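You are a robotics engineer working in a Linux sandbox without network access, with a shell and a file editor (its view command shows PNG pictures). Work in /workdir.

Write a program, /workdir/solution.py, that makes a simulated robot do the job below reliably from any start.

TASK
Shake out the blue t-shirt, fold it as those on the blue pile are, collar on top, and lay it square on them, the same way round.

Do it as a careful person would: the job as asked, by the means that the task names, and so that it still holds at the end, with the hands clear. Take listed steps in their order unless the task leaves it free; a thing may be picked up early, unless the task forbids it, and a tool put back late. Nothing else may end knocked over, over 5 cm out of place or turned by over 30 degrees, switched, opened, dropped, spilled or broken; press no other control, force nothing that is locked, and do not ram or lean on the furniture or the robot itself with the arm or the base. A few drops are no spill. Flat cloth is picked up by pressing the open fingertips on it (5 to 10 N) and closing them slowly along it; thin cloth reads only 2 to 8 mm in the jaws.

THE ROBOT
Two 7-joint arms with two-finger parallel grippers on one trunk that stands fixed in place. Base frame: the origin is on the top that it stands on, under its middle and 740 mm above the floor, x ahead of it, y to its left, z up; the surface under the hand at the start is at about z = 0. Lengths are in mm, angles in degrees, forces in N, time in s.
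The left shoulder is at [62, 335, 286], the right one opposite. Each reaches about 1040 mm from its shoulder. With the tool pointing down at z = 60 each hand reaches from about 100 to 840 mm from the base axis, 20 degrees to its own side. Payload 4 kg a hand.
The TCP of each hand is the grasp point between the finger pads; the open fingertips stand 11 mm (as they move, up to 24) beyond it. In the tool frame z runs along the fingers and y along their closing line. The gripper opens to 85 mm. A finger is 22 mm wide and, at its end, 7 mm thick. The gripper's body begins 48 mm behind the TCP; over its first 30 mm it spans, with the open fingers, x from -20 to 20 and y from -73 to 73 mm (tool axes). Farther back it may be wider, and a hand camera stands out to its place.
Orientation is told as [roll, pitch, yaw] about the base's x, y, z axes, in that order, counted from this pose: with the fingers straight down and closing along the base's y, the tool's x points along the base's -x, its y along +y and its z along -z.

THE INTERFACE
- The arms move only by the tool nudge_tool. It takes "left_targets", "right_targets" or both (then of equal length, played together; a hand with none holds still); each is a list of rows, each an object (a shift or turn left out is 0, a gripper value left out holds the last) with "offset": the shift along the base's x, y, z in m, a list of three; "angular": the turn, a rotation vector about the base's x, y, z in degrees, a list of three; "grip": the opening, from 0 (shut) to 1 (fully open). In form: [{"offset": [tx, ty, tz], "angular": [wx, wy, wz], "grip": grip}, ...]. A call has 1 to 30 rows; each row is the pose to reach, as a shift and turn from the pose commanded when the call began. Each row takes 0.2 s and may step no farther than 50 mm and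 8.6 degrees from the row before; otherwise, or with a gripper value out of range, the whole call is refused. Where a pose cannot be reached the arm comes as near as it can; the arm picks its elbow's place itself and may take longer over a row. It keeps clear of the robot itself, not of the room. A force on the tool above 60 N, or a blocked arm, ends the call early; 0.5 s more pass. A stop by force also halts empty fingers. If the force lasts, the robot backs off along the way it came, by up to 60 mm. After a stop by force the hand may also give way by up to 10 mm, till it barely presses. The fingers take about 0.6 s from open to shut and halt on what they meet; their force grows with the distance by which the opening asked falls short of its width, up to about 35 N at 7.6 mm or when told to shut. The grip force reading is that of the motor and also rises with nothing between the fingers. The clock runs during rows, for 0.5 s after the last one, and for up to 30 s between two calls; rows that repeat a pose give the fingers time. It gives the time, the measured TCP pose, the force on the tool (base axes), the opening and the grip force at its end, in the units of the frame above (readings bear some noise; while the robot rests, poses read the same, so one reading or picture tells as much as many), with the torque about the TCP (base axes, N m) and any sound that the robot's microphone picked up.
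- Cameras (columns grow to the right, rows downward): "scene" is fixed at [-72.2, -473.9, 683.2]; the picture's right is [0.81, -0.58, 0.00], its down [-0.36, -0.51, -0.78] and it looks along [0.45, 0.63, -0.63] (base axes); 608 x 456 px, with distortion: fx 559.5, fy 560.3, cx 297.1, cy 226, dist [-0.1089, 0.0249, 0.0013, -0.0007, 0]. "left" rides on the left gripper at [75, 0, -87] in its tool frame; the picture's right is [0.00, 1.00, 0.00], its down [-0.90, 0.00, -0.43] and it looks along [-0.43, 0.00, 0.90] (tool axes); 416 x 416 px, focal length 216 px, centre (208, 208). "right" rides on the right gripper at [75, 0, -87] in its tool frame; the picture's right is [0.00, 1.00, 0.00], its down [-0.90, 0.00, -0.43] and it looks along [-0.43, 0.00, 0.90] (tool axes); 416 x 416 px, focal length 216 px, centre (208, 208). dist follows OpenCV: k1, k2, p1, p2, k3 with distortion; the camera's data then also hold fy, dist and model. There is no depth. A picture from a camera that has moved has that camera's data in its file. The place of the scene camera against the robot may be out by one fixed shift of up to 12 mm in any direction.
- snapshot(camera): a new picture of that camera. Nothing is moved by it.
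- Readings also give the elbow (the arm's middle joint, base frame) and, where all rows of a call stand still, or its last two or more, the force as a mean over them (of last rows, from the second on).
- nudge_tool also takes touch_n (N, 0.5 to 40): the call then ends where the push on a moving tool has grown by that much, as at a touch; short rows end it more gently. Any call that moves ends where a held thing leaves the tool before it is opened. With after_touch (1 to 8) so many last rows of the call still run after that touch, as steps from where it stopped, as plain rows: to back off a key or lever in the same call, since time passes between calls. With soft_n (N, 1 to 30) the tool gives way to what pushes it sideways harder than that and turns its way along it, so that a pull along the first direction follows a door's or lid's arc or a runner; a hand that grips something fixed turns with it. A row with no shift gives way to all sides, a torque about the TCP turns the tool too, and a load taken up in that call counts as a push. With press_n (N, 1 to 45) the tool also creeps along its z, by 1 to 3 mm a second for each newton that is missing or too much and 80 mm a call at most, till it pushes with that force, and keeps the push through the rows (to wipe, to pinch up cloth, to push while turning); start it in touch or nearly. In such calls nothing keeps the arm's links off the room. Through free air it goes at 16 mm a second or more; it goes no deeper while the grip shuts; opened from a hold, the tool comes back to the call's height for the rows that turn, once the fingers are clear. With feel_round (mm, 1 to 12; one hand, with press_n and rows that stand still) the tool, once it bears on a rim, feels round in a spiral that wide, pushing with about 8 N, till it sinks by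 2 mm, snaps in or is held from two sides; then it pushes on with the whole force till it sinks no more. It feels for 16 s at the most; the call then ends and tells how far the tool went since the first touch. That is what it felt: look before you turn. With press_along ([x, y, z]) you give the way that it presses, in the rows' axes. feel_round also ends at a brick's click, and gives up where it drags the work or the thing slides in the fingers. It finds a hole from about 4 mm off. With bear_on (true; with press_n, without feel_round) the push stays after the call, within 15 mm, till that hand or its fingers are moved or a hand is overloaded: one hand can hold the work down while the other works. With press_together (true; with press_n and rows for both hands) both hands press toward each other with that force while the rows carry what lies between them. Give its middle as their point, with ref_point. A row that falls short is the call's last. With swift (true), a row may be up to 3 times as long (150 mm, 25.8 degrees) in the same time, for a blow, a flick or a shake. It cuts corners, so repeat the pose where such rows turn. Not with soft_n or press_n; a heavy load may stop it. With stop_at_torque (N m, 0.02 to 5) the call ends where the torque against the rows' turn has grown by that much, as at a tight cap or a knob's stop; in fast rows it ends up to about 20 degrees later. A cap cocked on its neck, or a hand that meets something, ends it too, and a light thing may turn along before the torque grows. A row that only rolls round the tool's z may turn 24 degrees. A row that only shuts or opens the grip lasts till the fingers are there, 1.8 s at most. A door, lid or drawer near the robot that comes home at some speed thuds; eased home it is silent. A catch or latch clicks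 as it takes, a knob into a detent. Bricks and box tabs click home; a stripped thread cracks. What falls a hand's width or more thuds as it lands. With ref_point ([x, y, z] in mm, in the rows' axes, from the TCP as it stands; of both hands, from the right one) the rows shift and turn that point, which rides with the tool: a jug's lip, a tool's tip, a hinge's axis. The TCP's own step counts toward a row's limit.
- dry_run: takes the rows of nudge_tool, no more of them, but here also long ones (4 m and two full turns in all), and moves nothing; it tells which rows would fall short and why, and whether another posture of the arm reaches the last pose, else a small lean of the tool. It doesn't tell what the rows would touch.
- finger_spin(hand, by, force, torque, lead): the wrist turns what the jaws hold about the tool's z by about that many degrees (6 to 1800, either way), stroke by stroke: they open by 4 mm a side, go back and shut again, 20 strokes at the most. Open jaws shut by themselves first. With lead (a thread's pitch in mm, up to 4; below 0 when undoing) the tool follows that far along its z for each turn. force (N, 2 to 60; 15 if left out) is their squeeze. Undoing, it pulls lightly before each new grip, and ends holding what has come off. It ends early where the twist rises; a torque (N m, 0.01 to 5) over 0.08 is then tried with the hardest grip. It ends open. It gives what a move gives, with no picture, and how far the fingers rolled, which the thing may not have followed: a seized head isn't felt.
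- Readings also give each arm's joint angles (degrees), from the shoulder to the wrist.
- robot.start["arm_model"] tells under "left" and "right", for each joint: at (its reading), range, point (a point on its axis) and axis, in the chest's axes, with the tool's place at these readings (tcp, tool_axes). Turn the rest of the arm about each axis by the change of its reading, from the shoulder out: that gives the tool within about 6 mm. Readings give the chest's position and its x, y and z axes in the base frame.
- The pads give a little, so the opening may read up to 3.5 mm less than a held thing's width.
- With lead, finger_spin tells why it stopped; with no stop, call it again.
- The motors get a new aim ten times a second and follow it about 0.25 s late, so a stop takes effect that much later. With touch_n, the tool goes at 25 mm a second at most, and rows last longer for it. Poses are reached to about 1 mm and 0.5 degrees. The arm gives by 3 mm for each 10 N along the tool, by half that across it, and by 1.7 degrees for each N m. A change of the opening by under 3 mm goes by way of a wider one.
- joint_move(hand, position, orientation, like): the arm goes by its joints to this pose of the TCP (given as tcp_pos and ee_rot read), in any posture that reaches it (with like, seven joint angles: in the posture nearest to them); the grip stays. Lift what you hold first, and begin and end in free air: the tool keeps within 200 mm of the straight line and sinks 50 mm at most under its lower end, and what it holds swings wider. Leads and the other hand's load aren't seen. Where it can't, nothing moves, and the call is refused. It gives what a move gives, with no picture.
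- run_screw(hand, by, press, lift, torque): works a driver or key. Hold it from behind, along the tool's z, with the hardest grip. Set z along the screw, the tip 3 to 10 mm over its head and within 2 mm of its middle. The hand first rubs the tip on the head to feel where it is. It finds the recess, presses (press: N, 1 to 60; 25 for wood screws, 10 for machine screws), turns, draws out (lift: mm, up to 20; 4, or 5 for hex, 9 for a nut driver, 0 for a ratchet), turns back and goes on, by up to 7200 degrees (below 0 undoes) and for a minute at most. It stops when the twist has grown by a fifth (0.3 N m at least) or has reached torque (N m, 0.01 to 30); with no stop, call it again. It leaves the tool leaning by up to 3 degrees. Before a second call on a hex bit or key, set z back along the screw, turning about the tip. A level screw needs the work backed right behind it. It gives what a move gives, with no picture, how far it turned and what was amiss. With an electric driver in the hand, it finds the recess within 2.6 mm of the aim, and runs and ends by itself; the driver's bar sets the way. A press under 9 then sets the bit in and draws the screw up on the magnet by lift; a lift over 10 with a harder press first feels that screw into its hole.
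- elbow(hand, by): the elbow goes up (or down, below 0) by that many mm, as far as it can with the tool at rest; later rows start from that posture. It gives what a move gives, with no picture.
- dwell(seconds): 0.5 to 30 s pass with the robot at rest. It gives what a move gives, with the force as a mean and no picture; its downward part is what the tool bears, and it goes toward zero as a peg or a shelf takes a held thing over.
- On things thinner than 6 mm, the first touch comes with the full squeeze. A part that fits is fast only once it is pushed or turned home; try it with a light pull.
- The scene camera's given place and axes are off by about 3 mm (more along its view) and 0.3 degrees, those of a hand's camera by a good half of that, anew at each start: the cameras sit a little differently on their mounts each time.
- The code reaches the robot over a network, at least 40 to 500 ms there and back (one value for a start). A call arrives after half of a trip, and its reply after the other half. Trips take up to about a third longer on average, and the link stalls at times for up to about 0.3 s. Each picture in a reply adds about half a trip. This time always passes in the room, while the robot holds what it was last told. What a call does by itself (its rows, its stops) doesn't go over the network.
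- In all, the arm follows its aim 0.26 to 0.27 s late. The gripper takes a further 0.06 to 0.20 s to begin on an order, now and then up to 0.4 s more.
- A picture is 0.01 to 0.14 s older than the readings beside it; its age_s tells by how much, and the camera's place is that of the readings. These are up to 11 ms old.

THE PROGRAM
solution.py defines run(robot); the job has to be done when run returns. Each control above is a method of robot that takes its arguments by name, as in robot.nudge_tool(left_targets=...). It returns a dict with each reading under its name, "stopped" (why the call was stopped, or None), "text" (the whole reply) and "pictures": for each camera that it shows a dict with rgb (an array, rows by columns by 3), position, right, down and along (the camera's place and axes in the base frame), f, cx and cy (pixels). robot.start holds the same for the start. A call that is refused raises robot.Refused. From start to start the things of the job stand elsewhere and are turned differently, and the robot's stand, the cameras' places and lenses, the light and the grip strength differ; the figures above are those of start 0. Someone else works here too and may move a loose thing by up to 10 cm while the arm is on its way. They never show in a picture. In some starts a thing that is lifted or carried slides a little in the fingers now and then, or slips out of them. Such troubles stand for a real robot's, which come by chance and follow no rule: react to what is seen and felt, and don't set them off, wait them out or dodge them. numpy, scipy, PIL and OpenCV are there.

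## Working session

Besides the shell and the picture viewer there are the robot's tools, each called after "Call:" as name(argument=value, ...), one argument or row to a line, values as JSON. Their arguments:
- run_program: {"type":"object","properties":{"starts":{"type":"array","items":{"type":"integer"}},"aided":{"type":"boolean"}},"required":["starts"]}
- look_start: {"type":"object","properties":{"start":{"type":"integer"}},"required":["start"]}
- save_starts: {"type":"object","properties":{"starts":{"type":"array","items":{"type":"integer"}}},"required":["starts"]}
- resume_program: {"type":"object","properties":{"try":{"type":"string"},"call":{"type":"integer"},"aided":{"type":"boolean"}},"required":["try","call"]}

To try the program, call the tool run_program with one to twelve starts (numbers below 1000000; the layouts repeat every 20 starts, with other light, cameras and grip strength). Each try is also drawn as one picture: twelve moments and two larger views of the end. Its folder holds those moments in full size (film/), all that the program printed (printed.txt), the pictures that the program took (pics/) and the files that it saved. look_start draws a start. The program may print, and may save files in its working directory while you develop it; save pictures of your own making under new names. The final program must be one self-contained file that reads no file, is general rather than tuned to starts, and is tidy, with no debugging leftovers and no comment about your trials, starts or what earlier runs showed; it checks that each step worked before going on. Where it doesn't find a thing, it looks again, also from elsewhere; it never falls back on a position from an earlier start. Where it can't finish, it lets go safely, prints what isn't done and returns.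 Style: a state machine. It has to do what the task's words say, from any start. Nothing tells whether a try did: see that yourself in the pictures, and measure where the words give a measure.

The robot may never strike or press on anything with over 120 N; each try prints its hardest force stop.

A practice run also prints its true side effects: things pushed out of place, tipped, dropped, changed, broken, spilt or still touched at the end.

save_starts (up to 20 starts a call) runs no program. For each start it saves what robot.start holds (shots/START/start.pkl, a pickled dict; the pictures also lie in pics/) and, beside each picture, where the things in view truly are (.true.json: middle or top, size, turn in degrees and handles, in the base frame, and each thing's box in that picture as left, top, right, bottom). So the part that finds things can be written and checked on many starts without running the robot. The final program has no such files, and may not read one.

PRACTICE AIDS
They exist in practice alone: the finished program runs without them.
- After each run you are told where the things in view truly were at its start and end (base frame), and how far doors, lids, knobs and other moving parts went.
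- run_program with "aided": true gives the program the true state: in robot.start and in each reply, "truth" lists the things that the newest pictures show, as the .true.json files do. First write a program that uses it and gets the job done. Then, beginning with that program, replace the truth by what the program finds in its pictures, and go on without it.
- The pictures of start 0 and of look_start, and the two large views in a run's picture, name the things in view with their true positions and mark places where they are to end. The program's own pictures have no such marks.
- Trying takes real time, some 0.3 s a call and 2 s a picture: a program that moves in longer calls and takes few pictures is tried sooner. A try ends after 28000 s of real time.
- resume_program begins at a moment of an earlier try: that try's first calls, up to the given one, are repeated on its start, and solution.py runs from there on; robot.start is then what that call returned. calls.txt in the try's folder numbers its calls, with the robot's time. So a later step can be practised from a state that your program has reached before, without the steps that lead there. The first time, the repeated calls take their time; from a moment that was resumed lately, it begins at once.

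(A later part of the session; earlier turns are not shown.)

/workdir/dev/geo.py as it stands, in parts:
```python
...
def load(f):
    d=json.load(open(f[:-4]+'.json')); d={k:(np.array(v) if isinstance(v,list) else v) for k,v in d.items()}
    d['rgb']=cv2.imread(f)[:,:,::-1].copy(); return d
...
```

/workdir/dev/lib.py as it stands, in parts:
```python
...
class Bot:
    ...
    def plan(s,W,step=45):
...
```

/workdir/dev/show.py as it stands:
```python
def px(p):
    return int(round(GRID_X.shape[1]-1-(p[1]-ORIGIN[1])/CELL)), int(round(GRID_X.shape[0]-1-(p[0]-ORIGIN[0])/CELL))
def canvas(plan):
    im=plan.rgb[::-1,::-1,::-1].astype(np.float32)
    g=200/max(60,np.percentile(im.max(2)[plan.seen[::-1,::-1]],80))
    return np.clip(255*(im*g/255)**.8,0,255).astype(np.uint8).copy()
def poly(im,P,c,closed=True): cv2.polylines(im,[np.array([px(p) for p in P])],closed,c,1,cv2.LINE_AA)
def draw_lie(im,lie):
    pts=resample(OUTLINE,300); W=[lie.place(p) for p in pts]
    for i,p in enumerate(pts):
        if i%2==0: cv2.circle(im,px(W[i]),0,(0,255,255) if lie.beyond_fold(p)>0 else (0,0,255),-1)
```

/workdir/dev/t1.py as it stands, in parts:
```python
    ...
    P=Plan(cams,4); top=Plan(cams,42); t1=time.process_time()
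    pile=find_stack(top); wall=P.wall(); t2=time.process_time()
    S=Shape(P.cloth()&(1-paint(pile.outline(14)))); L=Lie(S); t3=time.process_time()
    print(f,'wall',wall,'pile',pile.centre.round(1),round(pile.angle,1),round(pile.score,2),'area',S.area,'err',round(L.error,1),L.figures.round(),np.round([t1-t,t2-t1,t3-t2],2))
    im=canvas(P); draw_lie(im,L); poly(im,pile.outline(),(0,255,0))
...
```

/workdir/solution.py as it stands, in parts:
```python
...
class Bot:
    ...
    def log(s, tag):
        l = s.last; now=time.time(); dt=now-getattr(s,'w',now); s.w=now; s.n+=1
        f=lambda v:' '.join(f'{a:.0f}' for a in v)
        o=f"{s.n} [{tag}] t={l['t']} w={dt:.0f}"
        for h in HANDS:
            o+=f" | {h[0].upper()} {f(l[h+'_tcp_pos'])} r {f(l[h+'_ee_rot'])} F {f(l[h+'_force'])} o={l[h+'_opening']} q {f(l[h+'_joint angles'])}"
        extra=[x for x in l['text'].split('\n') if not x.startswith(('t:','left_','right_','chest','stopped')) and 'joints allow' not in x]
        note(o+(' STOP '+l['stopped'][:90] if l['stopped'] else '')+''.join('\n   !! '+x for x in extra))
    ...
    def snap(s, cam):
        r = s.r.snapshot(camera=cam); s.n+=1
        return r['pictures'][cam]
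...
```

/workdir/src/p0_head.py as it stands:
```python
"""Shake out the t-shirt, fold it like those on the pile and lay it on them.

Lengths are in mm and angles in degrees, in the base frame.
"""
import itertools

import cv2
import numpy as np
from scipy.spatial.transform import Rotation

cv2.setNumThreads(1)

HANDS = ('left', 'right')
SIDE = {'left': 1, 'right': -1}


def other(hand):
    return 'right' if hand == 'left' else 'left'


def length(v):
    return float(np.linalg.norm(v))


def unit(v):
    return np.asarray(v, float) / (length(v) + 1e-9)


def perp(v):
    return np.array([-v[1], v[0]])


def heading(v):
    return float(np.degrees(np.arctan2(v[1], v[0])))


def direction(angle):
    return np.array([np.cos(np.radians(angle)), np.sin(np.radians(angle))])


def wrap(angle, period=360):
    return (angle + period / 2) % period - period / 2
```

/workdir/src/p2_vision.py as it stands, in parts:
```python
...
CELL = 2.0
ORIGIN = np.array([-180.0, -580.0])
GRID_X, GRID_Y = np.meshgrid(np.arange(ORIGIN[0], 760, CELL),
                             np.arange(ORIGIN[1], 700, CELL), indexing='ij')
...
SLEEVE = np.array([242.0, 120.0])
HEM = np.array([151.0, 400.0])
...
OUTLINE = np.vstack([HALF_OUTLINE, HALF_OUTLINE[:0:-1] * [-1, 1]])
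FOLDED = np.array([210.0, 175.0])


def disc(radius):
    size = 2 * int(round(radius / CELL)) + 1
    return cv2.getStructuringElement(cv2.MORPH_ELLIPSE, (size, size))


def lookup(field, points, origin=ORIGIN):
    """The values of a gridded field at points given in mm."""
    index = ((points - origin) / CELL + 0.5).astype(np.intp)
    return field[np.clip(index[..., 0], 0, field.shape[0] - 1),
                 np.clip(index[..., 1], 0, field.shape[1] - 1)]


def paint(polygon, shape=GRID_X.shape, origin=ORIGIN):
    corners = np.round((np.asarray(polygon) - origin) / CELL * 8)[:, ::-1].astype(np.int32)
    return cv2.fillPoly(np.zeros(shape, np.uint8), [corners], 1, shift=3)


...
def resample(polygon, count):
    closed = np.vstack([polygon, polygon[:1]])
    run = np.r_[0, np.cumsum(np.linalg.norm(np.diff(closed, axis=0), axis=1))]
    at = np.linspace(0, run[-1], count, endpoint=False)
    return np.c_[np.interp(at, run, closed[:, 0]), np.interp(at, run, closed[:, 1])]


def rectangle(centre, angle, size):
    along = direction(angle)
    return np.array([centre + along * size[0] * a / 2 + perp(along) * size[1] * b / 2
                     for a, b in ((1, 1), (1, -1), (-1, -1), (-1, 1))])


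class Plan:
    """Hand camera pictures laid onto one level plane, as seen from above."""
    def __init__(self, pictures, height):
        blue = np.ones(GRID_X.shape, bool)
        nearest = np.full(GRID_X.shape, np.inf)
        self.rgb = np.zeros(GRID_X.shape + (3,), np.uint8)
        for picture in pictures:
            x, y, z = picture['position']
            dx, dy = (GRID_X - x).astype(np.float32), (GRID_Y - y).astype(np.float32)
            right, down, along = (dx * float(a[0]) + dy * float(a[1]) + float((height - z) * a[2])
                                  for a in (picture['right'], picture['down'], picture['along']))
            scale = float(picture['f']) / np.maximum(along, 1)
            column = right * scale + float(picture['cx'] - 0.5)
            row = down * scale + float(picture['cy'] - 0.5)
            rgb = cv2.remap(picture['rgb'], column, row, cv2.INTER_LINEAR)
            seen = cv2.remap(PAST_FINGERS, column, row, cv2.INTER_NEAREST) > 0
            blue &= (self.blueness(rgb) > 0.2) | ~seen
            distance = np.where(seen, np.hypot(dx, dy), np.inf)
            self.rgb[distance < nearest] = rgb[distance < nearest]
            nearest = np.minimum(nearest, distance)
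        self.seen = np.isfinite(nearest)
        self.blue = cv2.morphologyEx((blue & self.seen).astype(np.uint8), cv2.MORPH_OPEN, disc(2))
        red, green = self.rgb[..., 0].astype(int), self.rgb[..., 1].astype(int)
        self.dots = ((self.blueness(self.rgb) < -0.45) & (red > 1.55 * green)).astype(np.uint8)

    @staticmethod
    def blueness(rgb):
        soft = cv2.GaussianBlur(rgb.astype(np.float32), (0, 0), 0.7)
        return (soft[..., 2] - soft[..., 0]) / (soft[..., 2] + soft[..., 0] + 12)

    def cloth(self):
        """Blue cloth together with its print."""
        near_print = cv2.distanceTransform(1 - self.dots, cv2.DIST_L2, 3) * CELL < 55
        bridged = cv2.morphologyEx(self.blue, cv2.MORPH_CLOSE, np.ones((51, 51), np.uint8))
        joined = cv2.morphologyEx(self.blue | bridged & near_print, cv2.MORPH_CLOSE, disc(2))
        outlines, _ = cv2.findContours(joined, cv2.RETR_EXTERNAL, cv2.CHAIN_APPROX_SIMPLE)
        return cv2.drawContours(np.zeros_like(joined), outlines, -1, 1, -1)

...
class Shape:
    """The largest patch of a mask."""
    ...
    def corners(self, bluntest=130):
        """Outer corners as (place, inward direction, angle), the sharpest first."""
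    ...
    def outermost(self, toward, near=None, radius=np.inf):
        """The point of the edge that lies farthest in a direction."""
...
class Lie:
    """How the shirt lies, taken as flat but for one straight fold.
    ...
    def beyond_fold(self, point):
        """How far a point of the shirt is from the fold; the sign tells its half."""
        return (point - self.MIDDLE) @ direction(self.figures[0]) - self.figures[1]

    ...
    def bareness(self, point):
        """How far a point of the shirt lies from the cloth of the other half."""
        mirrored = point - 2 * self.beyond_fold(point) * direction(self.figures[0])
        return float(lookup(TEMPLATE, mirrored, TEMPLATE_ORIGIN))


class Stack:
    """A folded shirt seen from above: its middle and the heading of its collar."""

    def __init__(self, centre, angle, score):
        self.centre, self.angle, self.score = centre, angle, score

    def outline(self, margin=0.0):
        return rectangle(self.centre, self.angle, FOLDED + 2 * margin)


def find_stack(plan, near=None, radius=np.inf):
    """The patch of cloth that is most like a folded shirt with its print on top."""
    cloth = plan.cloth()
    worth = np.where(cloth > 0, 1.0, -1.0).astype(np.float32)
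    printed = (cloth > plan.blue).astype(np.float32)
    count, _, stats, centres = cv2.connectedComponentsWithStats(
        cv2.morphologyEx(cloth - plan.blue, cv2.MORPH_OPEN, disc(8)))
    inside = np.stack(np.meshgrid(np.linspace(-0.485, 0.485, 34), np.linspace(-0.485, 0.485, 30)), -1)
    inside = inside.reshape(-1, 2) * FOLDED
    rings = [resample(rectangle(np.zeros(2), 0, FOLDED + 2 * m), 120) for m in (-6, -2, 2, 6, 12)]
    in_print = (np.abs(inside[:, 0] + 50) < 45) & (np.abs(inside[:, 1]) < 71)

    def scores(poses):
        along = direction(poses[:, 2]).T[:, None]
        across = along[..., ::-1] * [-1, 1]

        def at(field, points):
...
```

View /workdir/pics/g.jpg

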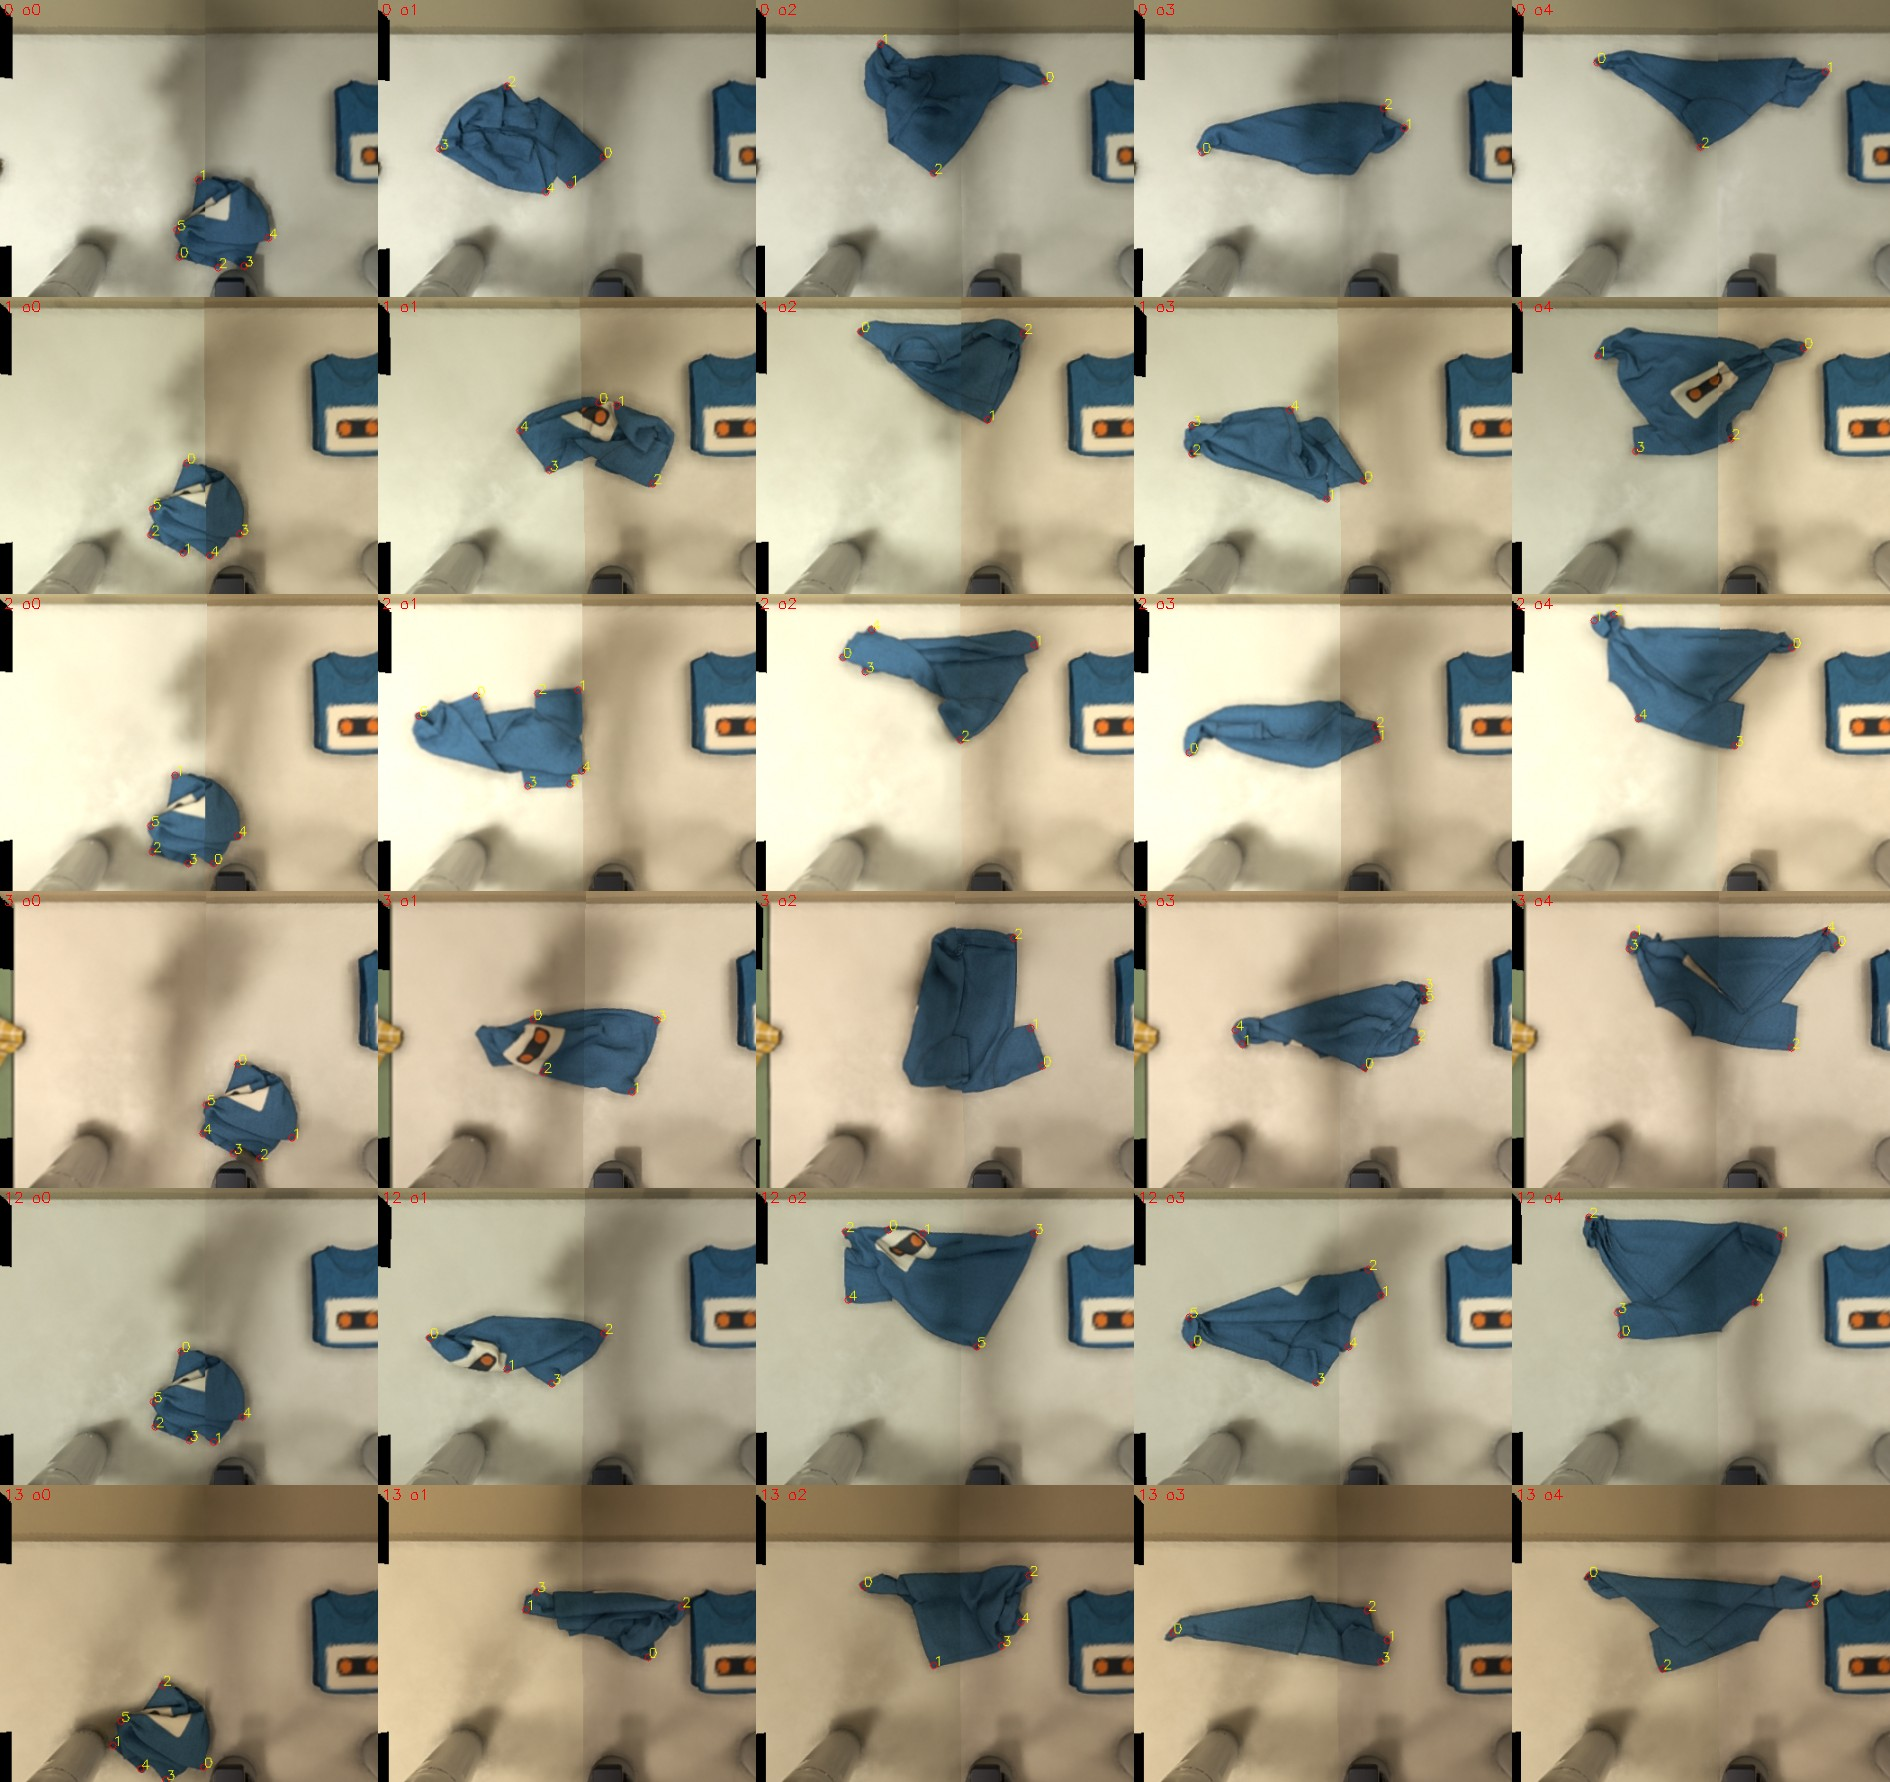

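```bash
cd /workdir && cat > dev/t2.py <<'E'
import sys,pickle,glob,time
exec(open('src/p0_head.py').read()+open('src/p2_vision.py').read()+open('dev/show.py').read())
ims=[]
for s in (0,1,2,3,5,13):
    cams=pickle.load(open(f'runs/005_start{s}/look2.pkl','rb'))[0]
    top=Plan(cams,42); im=canvas(top); m=np.stack([top.blue,top.cloth(),top.dots],-1)[::-1,::-1]*255
    a=np.vstack([im[100:320,400:620],m[100:320,400:620]]); ims.append(cv2.resize(a,None,fx=1.4,fy=1.4))
cv2.imwrite('pics/g.jpg',np.hstack(ims),[1,92])
E
python dev/t2.py
```

```text
(no output)
```

View /workdir/pics/g.jpg

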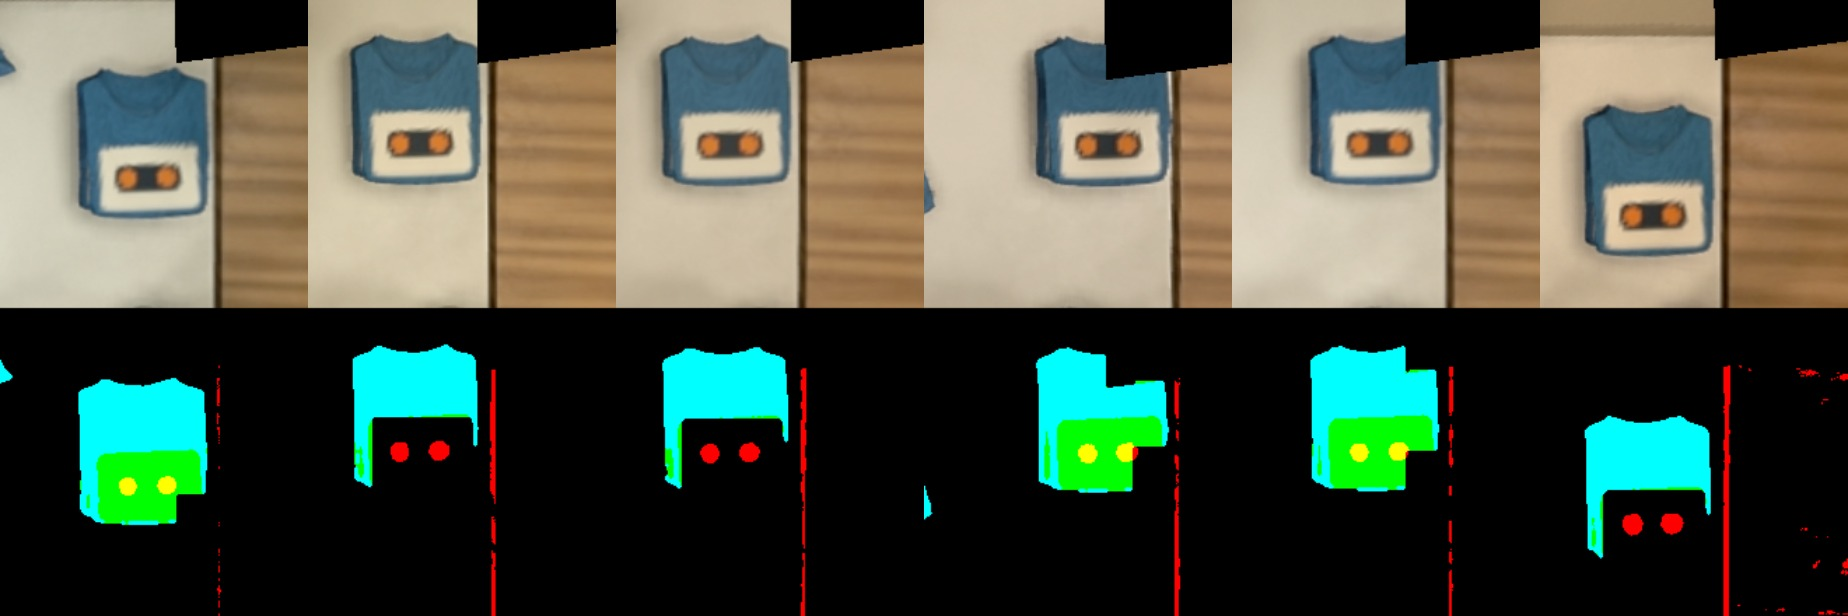

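```bash
cd /workdir && python - <<'E'
s=open('src/p2_vision.py').read()
i=s.index('class Stack:')
s=s[:i]+'''class Stack:
    """A folded shirt seen from above: its middle and the heading of its collar."""

    def __init__(self, centre, angle):
        self.centre, self.angle = centre, angle

    def outline(self, margin=0.0):
        return rectangle(self.centre, self.angle, FOLDED + 2 * margin)


def find_stacks(plan):
    """The folded shirts that show their print, with the collar end beyond it."""
    chest = np.array(list(itertools.product(range(65, 120, 8), range(-70, 71, 10))))
    rim = resample(rectangle(np.zeros(2), 0, (66, 118)), 40)
    stacks = []
    for a, b in itertools.permutations(plan.dots, 2):
        middle, along = (a + b) / 2, unit(perp(b - a))
        axes = np.array([along, perp(along)])
        if (abs(length(b - a) - DOT_SPACING) < 9 and lookup(plan.blue, middle + rim @ axes).mean() < 0.25
                and lookup(plan.blue | ~plan.seen, middle + chest @ axes).mean() > 0.8
                and lookup(plan.blue, middle - chest @ axes).mean() < 0.6):
            stacks.append(Stack(middle + DOTS_TO_MIDDLE * along, heading(along)))
    return stacks


'''
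s=s.replace('''FOLDED = np.array([210.0, 175.0])
''','''FOLDED = np.array([210.0, 180.0])
DOT_SPACING = 57.0
DOTS_TO_MIDDLE = 50.0
''')
s=s.replace('''        self.dots = ((self.blueness(self.rgb) < -0.45) & (red > 1.55 * green)).astype(np.uint8)
''','''        orange = ((self.blueness(self.rgb) < -0.45) & (red > 1.55 * green)).astype(np.uint8)
        _, _, stats, centres = cv2.connectedComponentsWithStats(cv2.morphologyEx(orange, cv2.MORPH_OPEN, disc(6)))
        self.dots = [centre[::-1] * CELL + ORIGIN for centre, stat in zip(centres[1:], stats[1:])
                     if max(stat[2:4]) * CELL < 42]
''')
s=s.replace('''        near_print = cv2.distanceTransform(1 - self.dots, cv2.DIST_L2, 3) * CELL < 55
''','''        near_print = np.zeros(GRID_X.shape, bool)
        for x, y in self.dots:
            near_print |= (GRID_X - x) ** 2 + (GRID_Y - y) ** 2 < 55 ** 2
''')
open('src/p2_vision.py','w').write(s)
s=open('dev/t1.py').read()
s=s.replace("pile=find_stack(top)","pile=min(find_stacks(top),key=lambda s:s.centre[1])").replace("round(pile.score,2),","np.round(np.linalg.norm(np.diff(sorted(top.dots,key=lambda d:d[1])[:2],axis=0)),1),")
open('dev/t1.py','w').write(s)
E
python dev/t1.py
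```

```text
runs/005_start0/look2.pkl wall 576.0 pile [ 354.9 -310.1] 1.8 56.5 area 59044.0 err 19.6 [  9.  12. 178. 526.  78.] [0.23 0.03 0.27]
runs/005_start0/look4.pkl wall 576.0 pile [ 354.9 -309.5] 1.8 56.1 area 52496.0 err 25.9 [ 82. -56. 177. 521.  62.] [0.22 0.03 0.27]
runs/005_start1/look2.pkl wall 626.0 pile [ 404.1 -258.7] 1.8 395.4 area 47892.0 err 25.7 [ 181.    1. -172.  599.  123.] [0.22 0.03 0.3 ]
runs/005_start1/look4.pkl wall 626.0 pile [ 404.2 -258.9] 1.8 394.1 area 72828.0 err 16.8 [ 38.  13. 176. 566. 118.] [0.27 0.03 0.3 ]
runs/005_start12/look2.pkl wall 626.0 pile [ 402.9 -259.1] 1.8 398.0 area 71248.0 err 9.6 [177.   4. 177. 549. 113.] [0.25 0.03 0.26]
runs/005_start12/look4.pkl wall 626.0 pile [ 403.  -259.3] 1.9 396.8 area 83164.0 err 5.4 [134.  43. 176. 573. 141.] [0.24 0.03 0.29]
runs/005_start13/look2.pkl wall 526.0 pile [ 300.4 -260.3] 1.4 27.1 area 44892.0 err 24.1 [179.   2.  21. 255. 106.] [0.23 0.03 0.27]
runs/005_start13/look4.pkl wall 526.0 pile [ 300.9 -260.7] 1.4 71.2 area 52152.0 err 27.3 [ 89. -67. 180. 440.  53.] [0.2  0.03 0.25]
runs/005_start2/look2.pkl wall 628.0 pile [ 401.8 -262.2] 1.4 397.8 area 50780.0 err 23.0 [180.  -2. 181. 563. 119.] [0.21 0.03 0.24]
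runs/005_start2/look4.pkl wall 628.0 pile [ 401.8 -262.1] 1.5 398.3 area 69784.0 err 14.0 [ 45.  34. 175. 580. 120.] [0.21 0.03 0.25]
runs/005_start3/look2.pkl wall 626.0 pile [ 401.7 -361.3] 1.9 56.3 area 77888.0 err 13.7 [  -7.  -49. -103.  383.  159.] [0.21 0.03 0.22]
runs/005_start3/look4.pkl wall 626.0 pile [ 401.5 -361.6] 1.9 57.2 area 74000.0 err 8.0 [  47.   34. -178.  554.   33.] [0.24 0.03 0.25]
runs/005_start4/look2.pkl wall 626.0 pile [ 403.9 -362.2] 1.4 56.6 area 18088.0 err 39.3 [ 120.   36.   53.  157. -139.] [0.24 0.03 0.29]
runs/005_start4/look4.pkl wall 626.0 pile [252.1 -43.5] 91.9 261.9 area 21448.0 err 37.2 [ 102.   39.  183.  523. -445.] [0.2  0.03 0.26]
runs/005_start5/look2.pkl wall 628.0 pile [ 403.2 -309.3] 1.7 56.5 area 48412.0 err 25.4 [ 24.  20. 179. 608. 154.] [0.23 0.03 0.27]
runs/005_start5/look4.pkl wall 628.0 pile [ 403.2 -309.3] 1.7 56.5 area 67576.0 err 15.3 [ 19.   7. 180. 558.  74.] [0.23 0.03 0.27]
runs/005_start6/look2.pkl wall 628.0 pile [ 404.6 -266.2] 1.7 56.2 area 43536.0 err 24.2 [ 180.    4. -116.  584.  235.] [0.22 0.03 0.27]
runs/005_start6/look4.pkl wall 628.0 pile [ 404.5 -266.6] 1.3 399.8 area 84704.0 err 14.9 [106. -48.   6. 334. 154.] [0.22 0.03 0.28]
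runs/005_start7/look2.pkl wall 528.0 pile [ 300.7 -263.2] 2.0 388.6 area 43540.0 err 26.5 [  88.  -74. -179.  456.  111.] [0.22 0.03 0.28]
runs/005_start7/look4.pkl wall 528.0 pile [ 300.7 -262.7] 1.4 89.2 area 38460.0 err 29.3 [ 90. -67. 180. 457. 106.] [0.22 0.03 0.27]
runs/005_start8/look2.pkl wall 626.0 pile [ 401.1 -310.7] 1.1 56.5 area 36996.0 err 31.6 [ 35.  45.   5. 414.  93.] [0.24 0.03 0.3 ]
runs/005_start8/look4.pkl wall 626.0 pile [ 401.1 -310.2] 1.3 56.2 area 38176.0 err 31.9 [105.  59. 174. 552.  42.] [0.26 0.04 0.32]
runs/005_start9/look2.pkl wall 528.0 pile [ 302.8 -260.3] 1.7 55.7 area 23836.0 err 36.4 [ 0. -1. 41. 39. 19.] [0.25 0.03 0.3 ]
runs/005_start9/look4.pkl wall 528.0 pile [ 303.1 -261.1] 1.4 56.5 area 23292.0 err 38.5 [164.  15. -19. -19. 256.] [0.23 0.03 0.24]
```

View /workdir/pics/g.jpg

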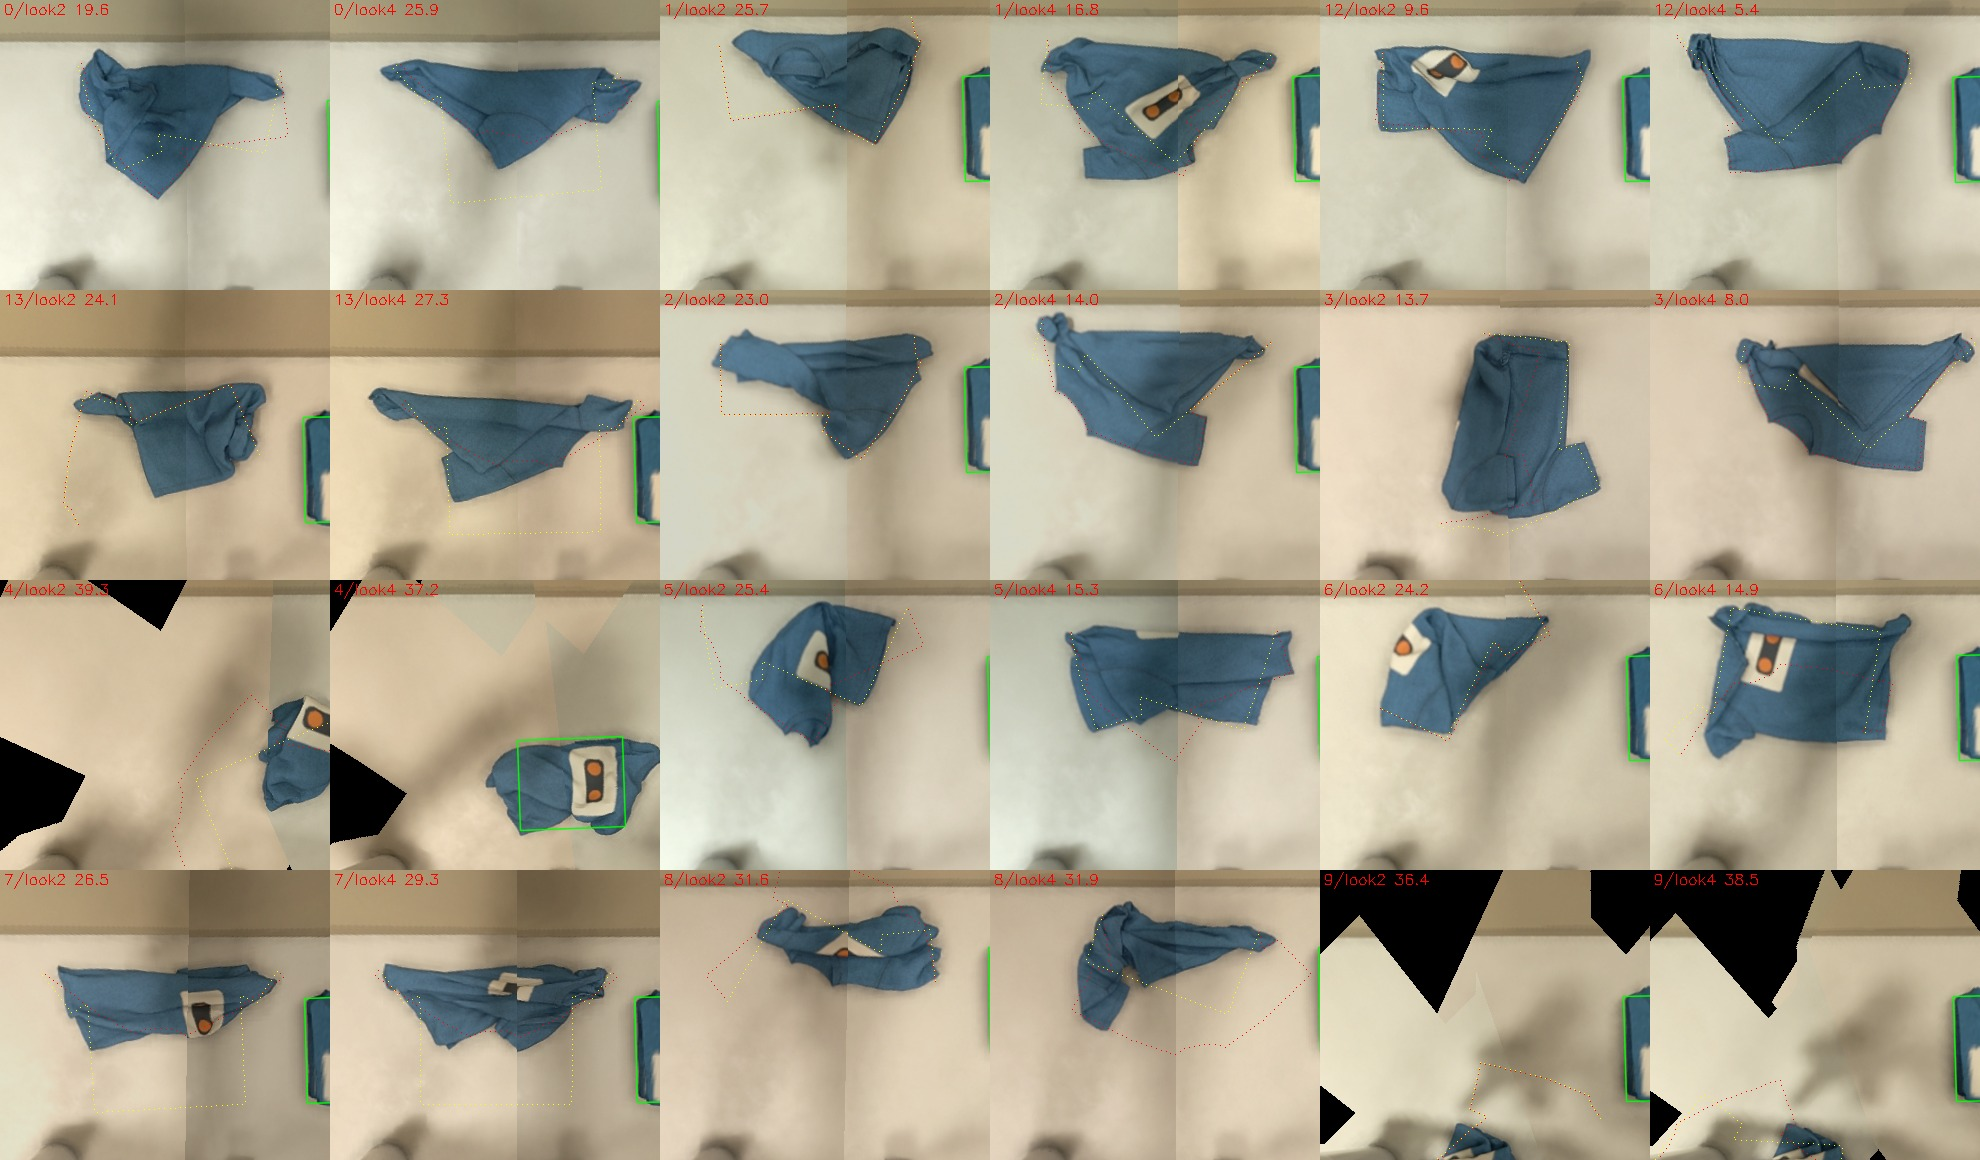

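```bash
cd /workdir && cat > src/p1_motion.py <<'E'
# ---------------------------------------------------------------- moving
# A pose is [x, y, z of the fingertips, lean toward x, lean toward y, yaw].

TIP = 23.0
TOOL_AT_HOME = np.diag([-1.0, 1.0, -1.0])
UPPER_ARM, FOREARM = 421.0, 314.0
EASY_JOINTS = [0, 0, -25, 88, 0, 95, 140]

# Balls (x, y, z, radius) that cover a hand, in its tool frame, and the robot's middle pole.
HAND_BALLS = np.array([
    [0, 18, 0, 16], [0, -18, 0, 16], [0, 34, -45, 28], [0, -34, -45, 28], [0, 28, -85, 36],
    [0, -28, -85, 36], [0, 0, -130, 44], [82, 0, -95, 26], [-48, 0, -135, 24], [52, 22, -185, 26],
    [52, -22, -185, 26], [0, 0, -180, 46], [0, 0, -240, 48], [0, 0, -310, 58]], float)
POLE_BALLS = np.array([[0, 0, z, 22] for z in range(120, 900, 40)]
                      + [[x, 0, 85, 32] for x in (-40, 0, 46)] + [[0, 0, 30, 46]], float)
LEANS = np.array([lean for lean in itertools.product(range(-50, 51, 10), repeat=2) if length(lean) < 52])


class Mishap(Exception):
    """A step did not go as planned."""


def orientation(pose):
    lean = np.stack([-pose[..., 4], pose[..., 3], 0 * pose[..., 3]], -1)
    return (Rotation.from_rotvec(lean, degrees=True)
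            * Rotation.from_rotvec(pose[..., 5:] * [0, 0, 1], degrees=True))


def tcp(pose):
    return pose[..., :3] + orientation(pose).apply([0, 0, TIP])


def gaps(first, second):
    """The least gap between each set of balls in first and each set in second."""
    a, b = first.reshape(-1, 4).astype(np.float32), second.reshape(-1, 4).astype(np.float32)
    square = (a[:, :3] ** 2).sum(1)[:, None] + (b[:, :3] ** 2).sum(1) - 2 * a[:, :3] @ b[:, :3].T
    gap = np.sqrt(np.maximum(square, 0)) - a[:, 3:] - b[:, 3]
    return gap.reshape(len(first), first.shape[1], -1).min(1).reshape(len(first), len(second), -1).min(2)


def arm_balls(hand, poses, wall):
    """Balls that cover an arm, elbow up, at each pose, and the room that it has there."""
    axes = orientation(poses).as_matrix() @ TOOL_AT_HOME
    tool = tcp(poses)[:, None] + np.einsum('nij,kj->nki', axes, HAND_BALLS[:, :3])
    shoulder, wrist = np.array([60.0, SIDE[hand] * 332, 286]), tool[:, -1]
    span = np.linalg.norm(wrist - shoulder, axis=1, keepdims=True)
    out = (wrist - shoulder) / span
    up = [0, 0, 1] - out * out[:, 2:]
    up /= np.linalg.norm(up, axis=1, keepdims=True) + 1e-9
    along = np.clip((UPPER_ARM ** 2 - FOREARM ** 2 + span ** 2) / (2 * span), -UPPER_ARM, UPPER_ARM)
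    elbow = shoulder + out * along + up * np.sqrt(UPPER_ARM ** 2 - along ** 2)
    links = ([wrist + (elbow - wrist) * t for t in (0.25, 0.5, 0.75, 1)]
             + [elbow + (shoulder - elbow) * t for t in (0.2, 0.4, 0.6, 0.8, 1)]
             + [0 * elbow + shoulder - [0, 0, drop] for drop in (86, 166, 246)])
    centres = np.concatenate([tool, np.stack(links, 1)], 1)
    radii = np.r_[HAND_BALLS[:, 3], 52, 52, 52, 64, [58] * 5, [50] * 3]
    balls = np.concatenate([centres, np.broadcast_to(radii[:, None], centres.shape[:2] + (1,))], 2)
    bend = np.degrees(np.arccos(np.clip(((wrist - elbow) * axes[:, :, 2]).sum(1) / FOREARM, -1, 1)))
    roll = 180 + SIDE[hand] * (np.degrees(np.arctan2(out[:, 1], out[:, 0])) - poses[:, 5])
    tool_balls = balls[:, :len(HAND_BALLS)]
    room = np.min([span[:, 0] - 252, 722 - span[:, 0], 3 * (115 - bend), 195 - roll, roll + 125,
                   wall - (centres[..., 0] + radii).max(1),
                   (tool_balls[:, 2:, 2] - tool_balls[:, 2:, 3]).min(1) + 10,
                   gaps(balls, POLE_BALLS[None])[:, 0], gaps(tool_balls, balls[:1, -4:])[:, 0]], 0)
    return balls, room


def tightness(room):
    return np.maximum(22 - room, 0) / 10 + np.maximum(6 - room, 0)


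class Route:
    """A list of poses for both hands, with its cost and the least room along it."""

    def __init__(self, start, wall):
        self.last, self.wall = dict(start), wall
        self.steps, self.cost, self.room = [], 0.0, np.inf

    def add(self, spots, level=False):
        """Go on to spots (hand: x, y, z, yaw), each hand leaning so as to have room.

        With level, both fingertips of a hand are to stand at one height.
        """
        choices = []
        for hand in HANDS:
            poses, cost = self.last[hand][None], np.zeros(1)
            if hand in spots:
                x, y, z, yaw = spots[hand]
                leans = np.outer(range(-49, 50, 7), direction(yaw)) if level else LEANS
                poses = np.c_[np.tile([x, y, z], (len(leans), 1)), leans, np.full(len(leans), yaw)]
                change = 0 if level else ((leans - self.last[hand][3:5]) ** 2).sum(1)
                cost = ((leans ** 2).sum(1) + change) / 25 ** 2
            balls, room = arm_balls(hand, poses, self.wall)
            if hand not in spots:
                room = np.full(1, np.inf)
            cost = cost + tightness(room)
            keep = np.argsort(cost)[:28]
            choices.append((poses[keep], balls[keep], room[keep], cost[keep]))
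        left, right = choices
        between = gaps(left[1], right[1]) - 8
        total = left[3][:, None] + right[3] + tightness(between)
        i, j = np.unravel_index(np.argmin(total), total.shape)
        self.last = {'left': left[0][i], 'right': right[0][j]}
        self.steps.append({hand: self.last[hand] for hand in spots})
        self.cost += total[i, j]
        self.room = min(self.room, left[2][i], right[2][j], between[i, j])
        return self

    def extend(self, way):
        for spots in way:
            self.add(spots)
        return self


class Arms:
    """Moves both hands and keeps their poses."""

    def __init__(self, robot):
        self.robot = robot
        self.wall = np.inf
        self.pose = {hand: np.zeros(6) for hand in HANDS}
        self.read(robot.start)

    def read(self, reply):
        self.reply = reply
        for hand in HANDS:
            turn = Rotation.from_euler('xyz', reply[hand + '_ee_rot'], degrees=True)
            up = turn.apply([0, 0, 1])
            lean = unit(up[:2]) * np.degrees(np.arccos(np.clip(up[2], -1, 1)))
            yaw = heading((orientation(np.r_[0, 0, 0, lean, 0]).inv() * turn).apply([1, 0, 0]))
            before = self.pose[hand][5]
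            self.pose[hand] = np.r_[reply[hand + '_tcp_pos'] - TIP * up, lean, before + wrap(yaw - before)]

    def holds(self, hand):
        return 0.8 < self.reply[hand + '_opening'] < 24

    def play(self, rows, grips=None, may_stop=False, **options):
        """One call. rows is a list of {hand: pose}, grips a list of openings in mm."""
        targets = {}
        for hand in rows[0]:
            poses = np.array([row[hand] for row in rows])
            shifts = (tcp(poses) - tcp(self.pose[hand])) / 1000
            turns = (orientation(poses) * orientation(self.pose[hand]).inv()).as_rotvec(degrees=True)
            targets[hand + '_targets'] = [
                {'offset': shift.tolist(), 'angular': turn.tolist(),
                 **({} if grips is None else {'grip': min(1.0, float(grips[k]) / 85)})}
                for k, (shift, turn) in enumerate(zip(shifts, turns))]
        self.read(self.robot.nudge_tool(**targets, **options))
        stopped = self.reply['stopped']
        if stopped and not (may_stop and 'as much as was asked' in stopped):
            raise Mishap(stopped)
        if not stopped and 'press_n' not in options:
            for hand, pose in rows[-1].items():
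                miss = length(self.pose[hand][:3] - pose[:3])
                if miss > 20:
                    raise Mishap(f'the {hand} hand fell short by {miss:.0f} mm')
                if options.get('swift') and miss < 10:
                    self.pose[hand] = pose.copy()
        return bool(stopped)

    def move(self, steps, opening=None, stride=44.0, **options):
        """Go through steps, each {hand: pose}, in short rows. True if a touch ended it."""
        hands = [hand for hand in HANDS if any(hand in step for step in steps)]
        rows, now = [], {hand: self.pose[hand] for hand in hands}
        for step in steps:
            change = {hand: step.get(hand, now[hand]) - now[hand] for hand in hands}
            count = int(max(max(length(c[:3]) / stride, length(c[3:]) / 7.0) for c in change.values())) + 1
            rows += [{hand: now[hand] + change[hand] * (k + 1) / count for hand in hands} for k in range(count)]
            now = rows[-1]
        while rows:
            turned = [max(length((row[hand] - self.pose[hand])[3:]) for hand in hands) for row in rows[:30]]
            count = next((k for k, angle in enumerate(turned) if angle > 160), len(turned))
            if self.play(rows[:count], None if opening is None else [opening] * count, **options):
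                return True
            rows = rows[count:]
        return False

    def shifted(self, hands, shift):
        return {hand: self.pose[hand] + np.r_[shift, 0, 0, 0] for hand in hands}

    def room_along(self, steps):
        """The least room on the way through steps, beyond what is lacking at its two ends."""
        now, poses = dict(self.pose), {hand: [] for hand in HANDS}
        for step in steps:
            for hand in HANDS:
                poses[hand].append(np.linspace(now[hand], step.get(hand, now[hand]), 7))
            now.update(step)
        (left, left_room), (right, right_room) = (arm_balls(h, np.vstack(poses[h]), self.wall) for h in HANDS)
        rooms = np.array([left_room, right_room, [gaps(a[None], b[None])[0, 0] - 8 for a, b in zip(left, right)]])
        return (rooms - np.minimum(np.minimum(rooms[:, :1], rooms[:, -1:]) - 10, 0)).min()

    def travel(self, goal, opening=None, then=()):
        """Take empty hands to goal by a way with room for both arms, and on through then."""
        ways = [[goal]]
        aside = {hand: parked(hand) for hand in goal}
        for hand in goal:
            rest = {h: pose for h, pose in goal.items() if h != hand}
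            ways += [[{hand: goal[hand]}, rest], [{hand: aside[hand], **rest}, goal]]
            ways += [[{hand: np.r_[(self.pose[hand] + goal[hand])[:3] / 2 + [shift, 0, 60], 0, 0, goal[hand][5]]},
                      goal] for shift in (90, -90)]
        ways.append([aside, goal])
        rooms = []
        for way in ways:
            rooms.append(self.room_along(way))
            if rooms[-1] > 8:
                break
        self.move([step for step in ways[int(np.argmax(rooms))] if step] + list(then), opening)

    def unwind(self, hand):
        """Bring an empty, raised arm that has wound itself up back to an easy posture."""
        joints = self.reply[hand + '_joint angles']
        if abs(joints[0]) < 65 and -95 < joints[2] < 25 and abs(joints[4]) < 70 and joints[6] > 0:
            return
        place = np.array([240.0, SIDE[hand] * 250, 400, 0, 0, 0])
        try:
            self.move([{hand: np.r_[place[:3], self.pose[hand][3:]]}])
        except Mishap:
            pass
        try:
            reply = self.robot.joint_move(hand=hand, position=tcp(place).tolist(), orientation=[0, 0, 0],
                                          like=EASY_JOINTS)
        except self.robot.Refused:
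            return
        self.pose[hand][5] = 0
        self.read(reply)


def parked(hand):
    return np.array([390.0, SIDE[hand] * 490, 330, 0, 0, SIDE[hand] * 50])


E
cat > src/p3_task.py <<'E'
# ---------------------------------------------------------------- the job

PILE_TOP = 42.0
SIDE_FOLD = 89.0        # from the shirt's middle to each side fold
HALF_FOLD = 208.0       # from the collar to the fold across
BITE = 30.0             # from the cloth's edge to the inner finger
JAWS = 34.0             # the opening with which a pinch begins
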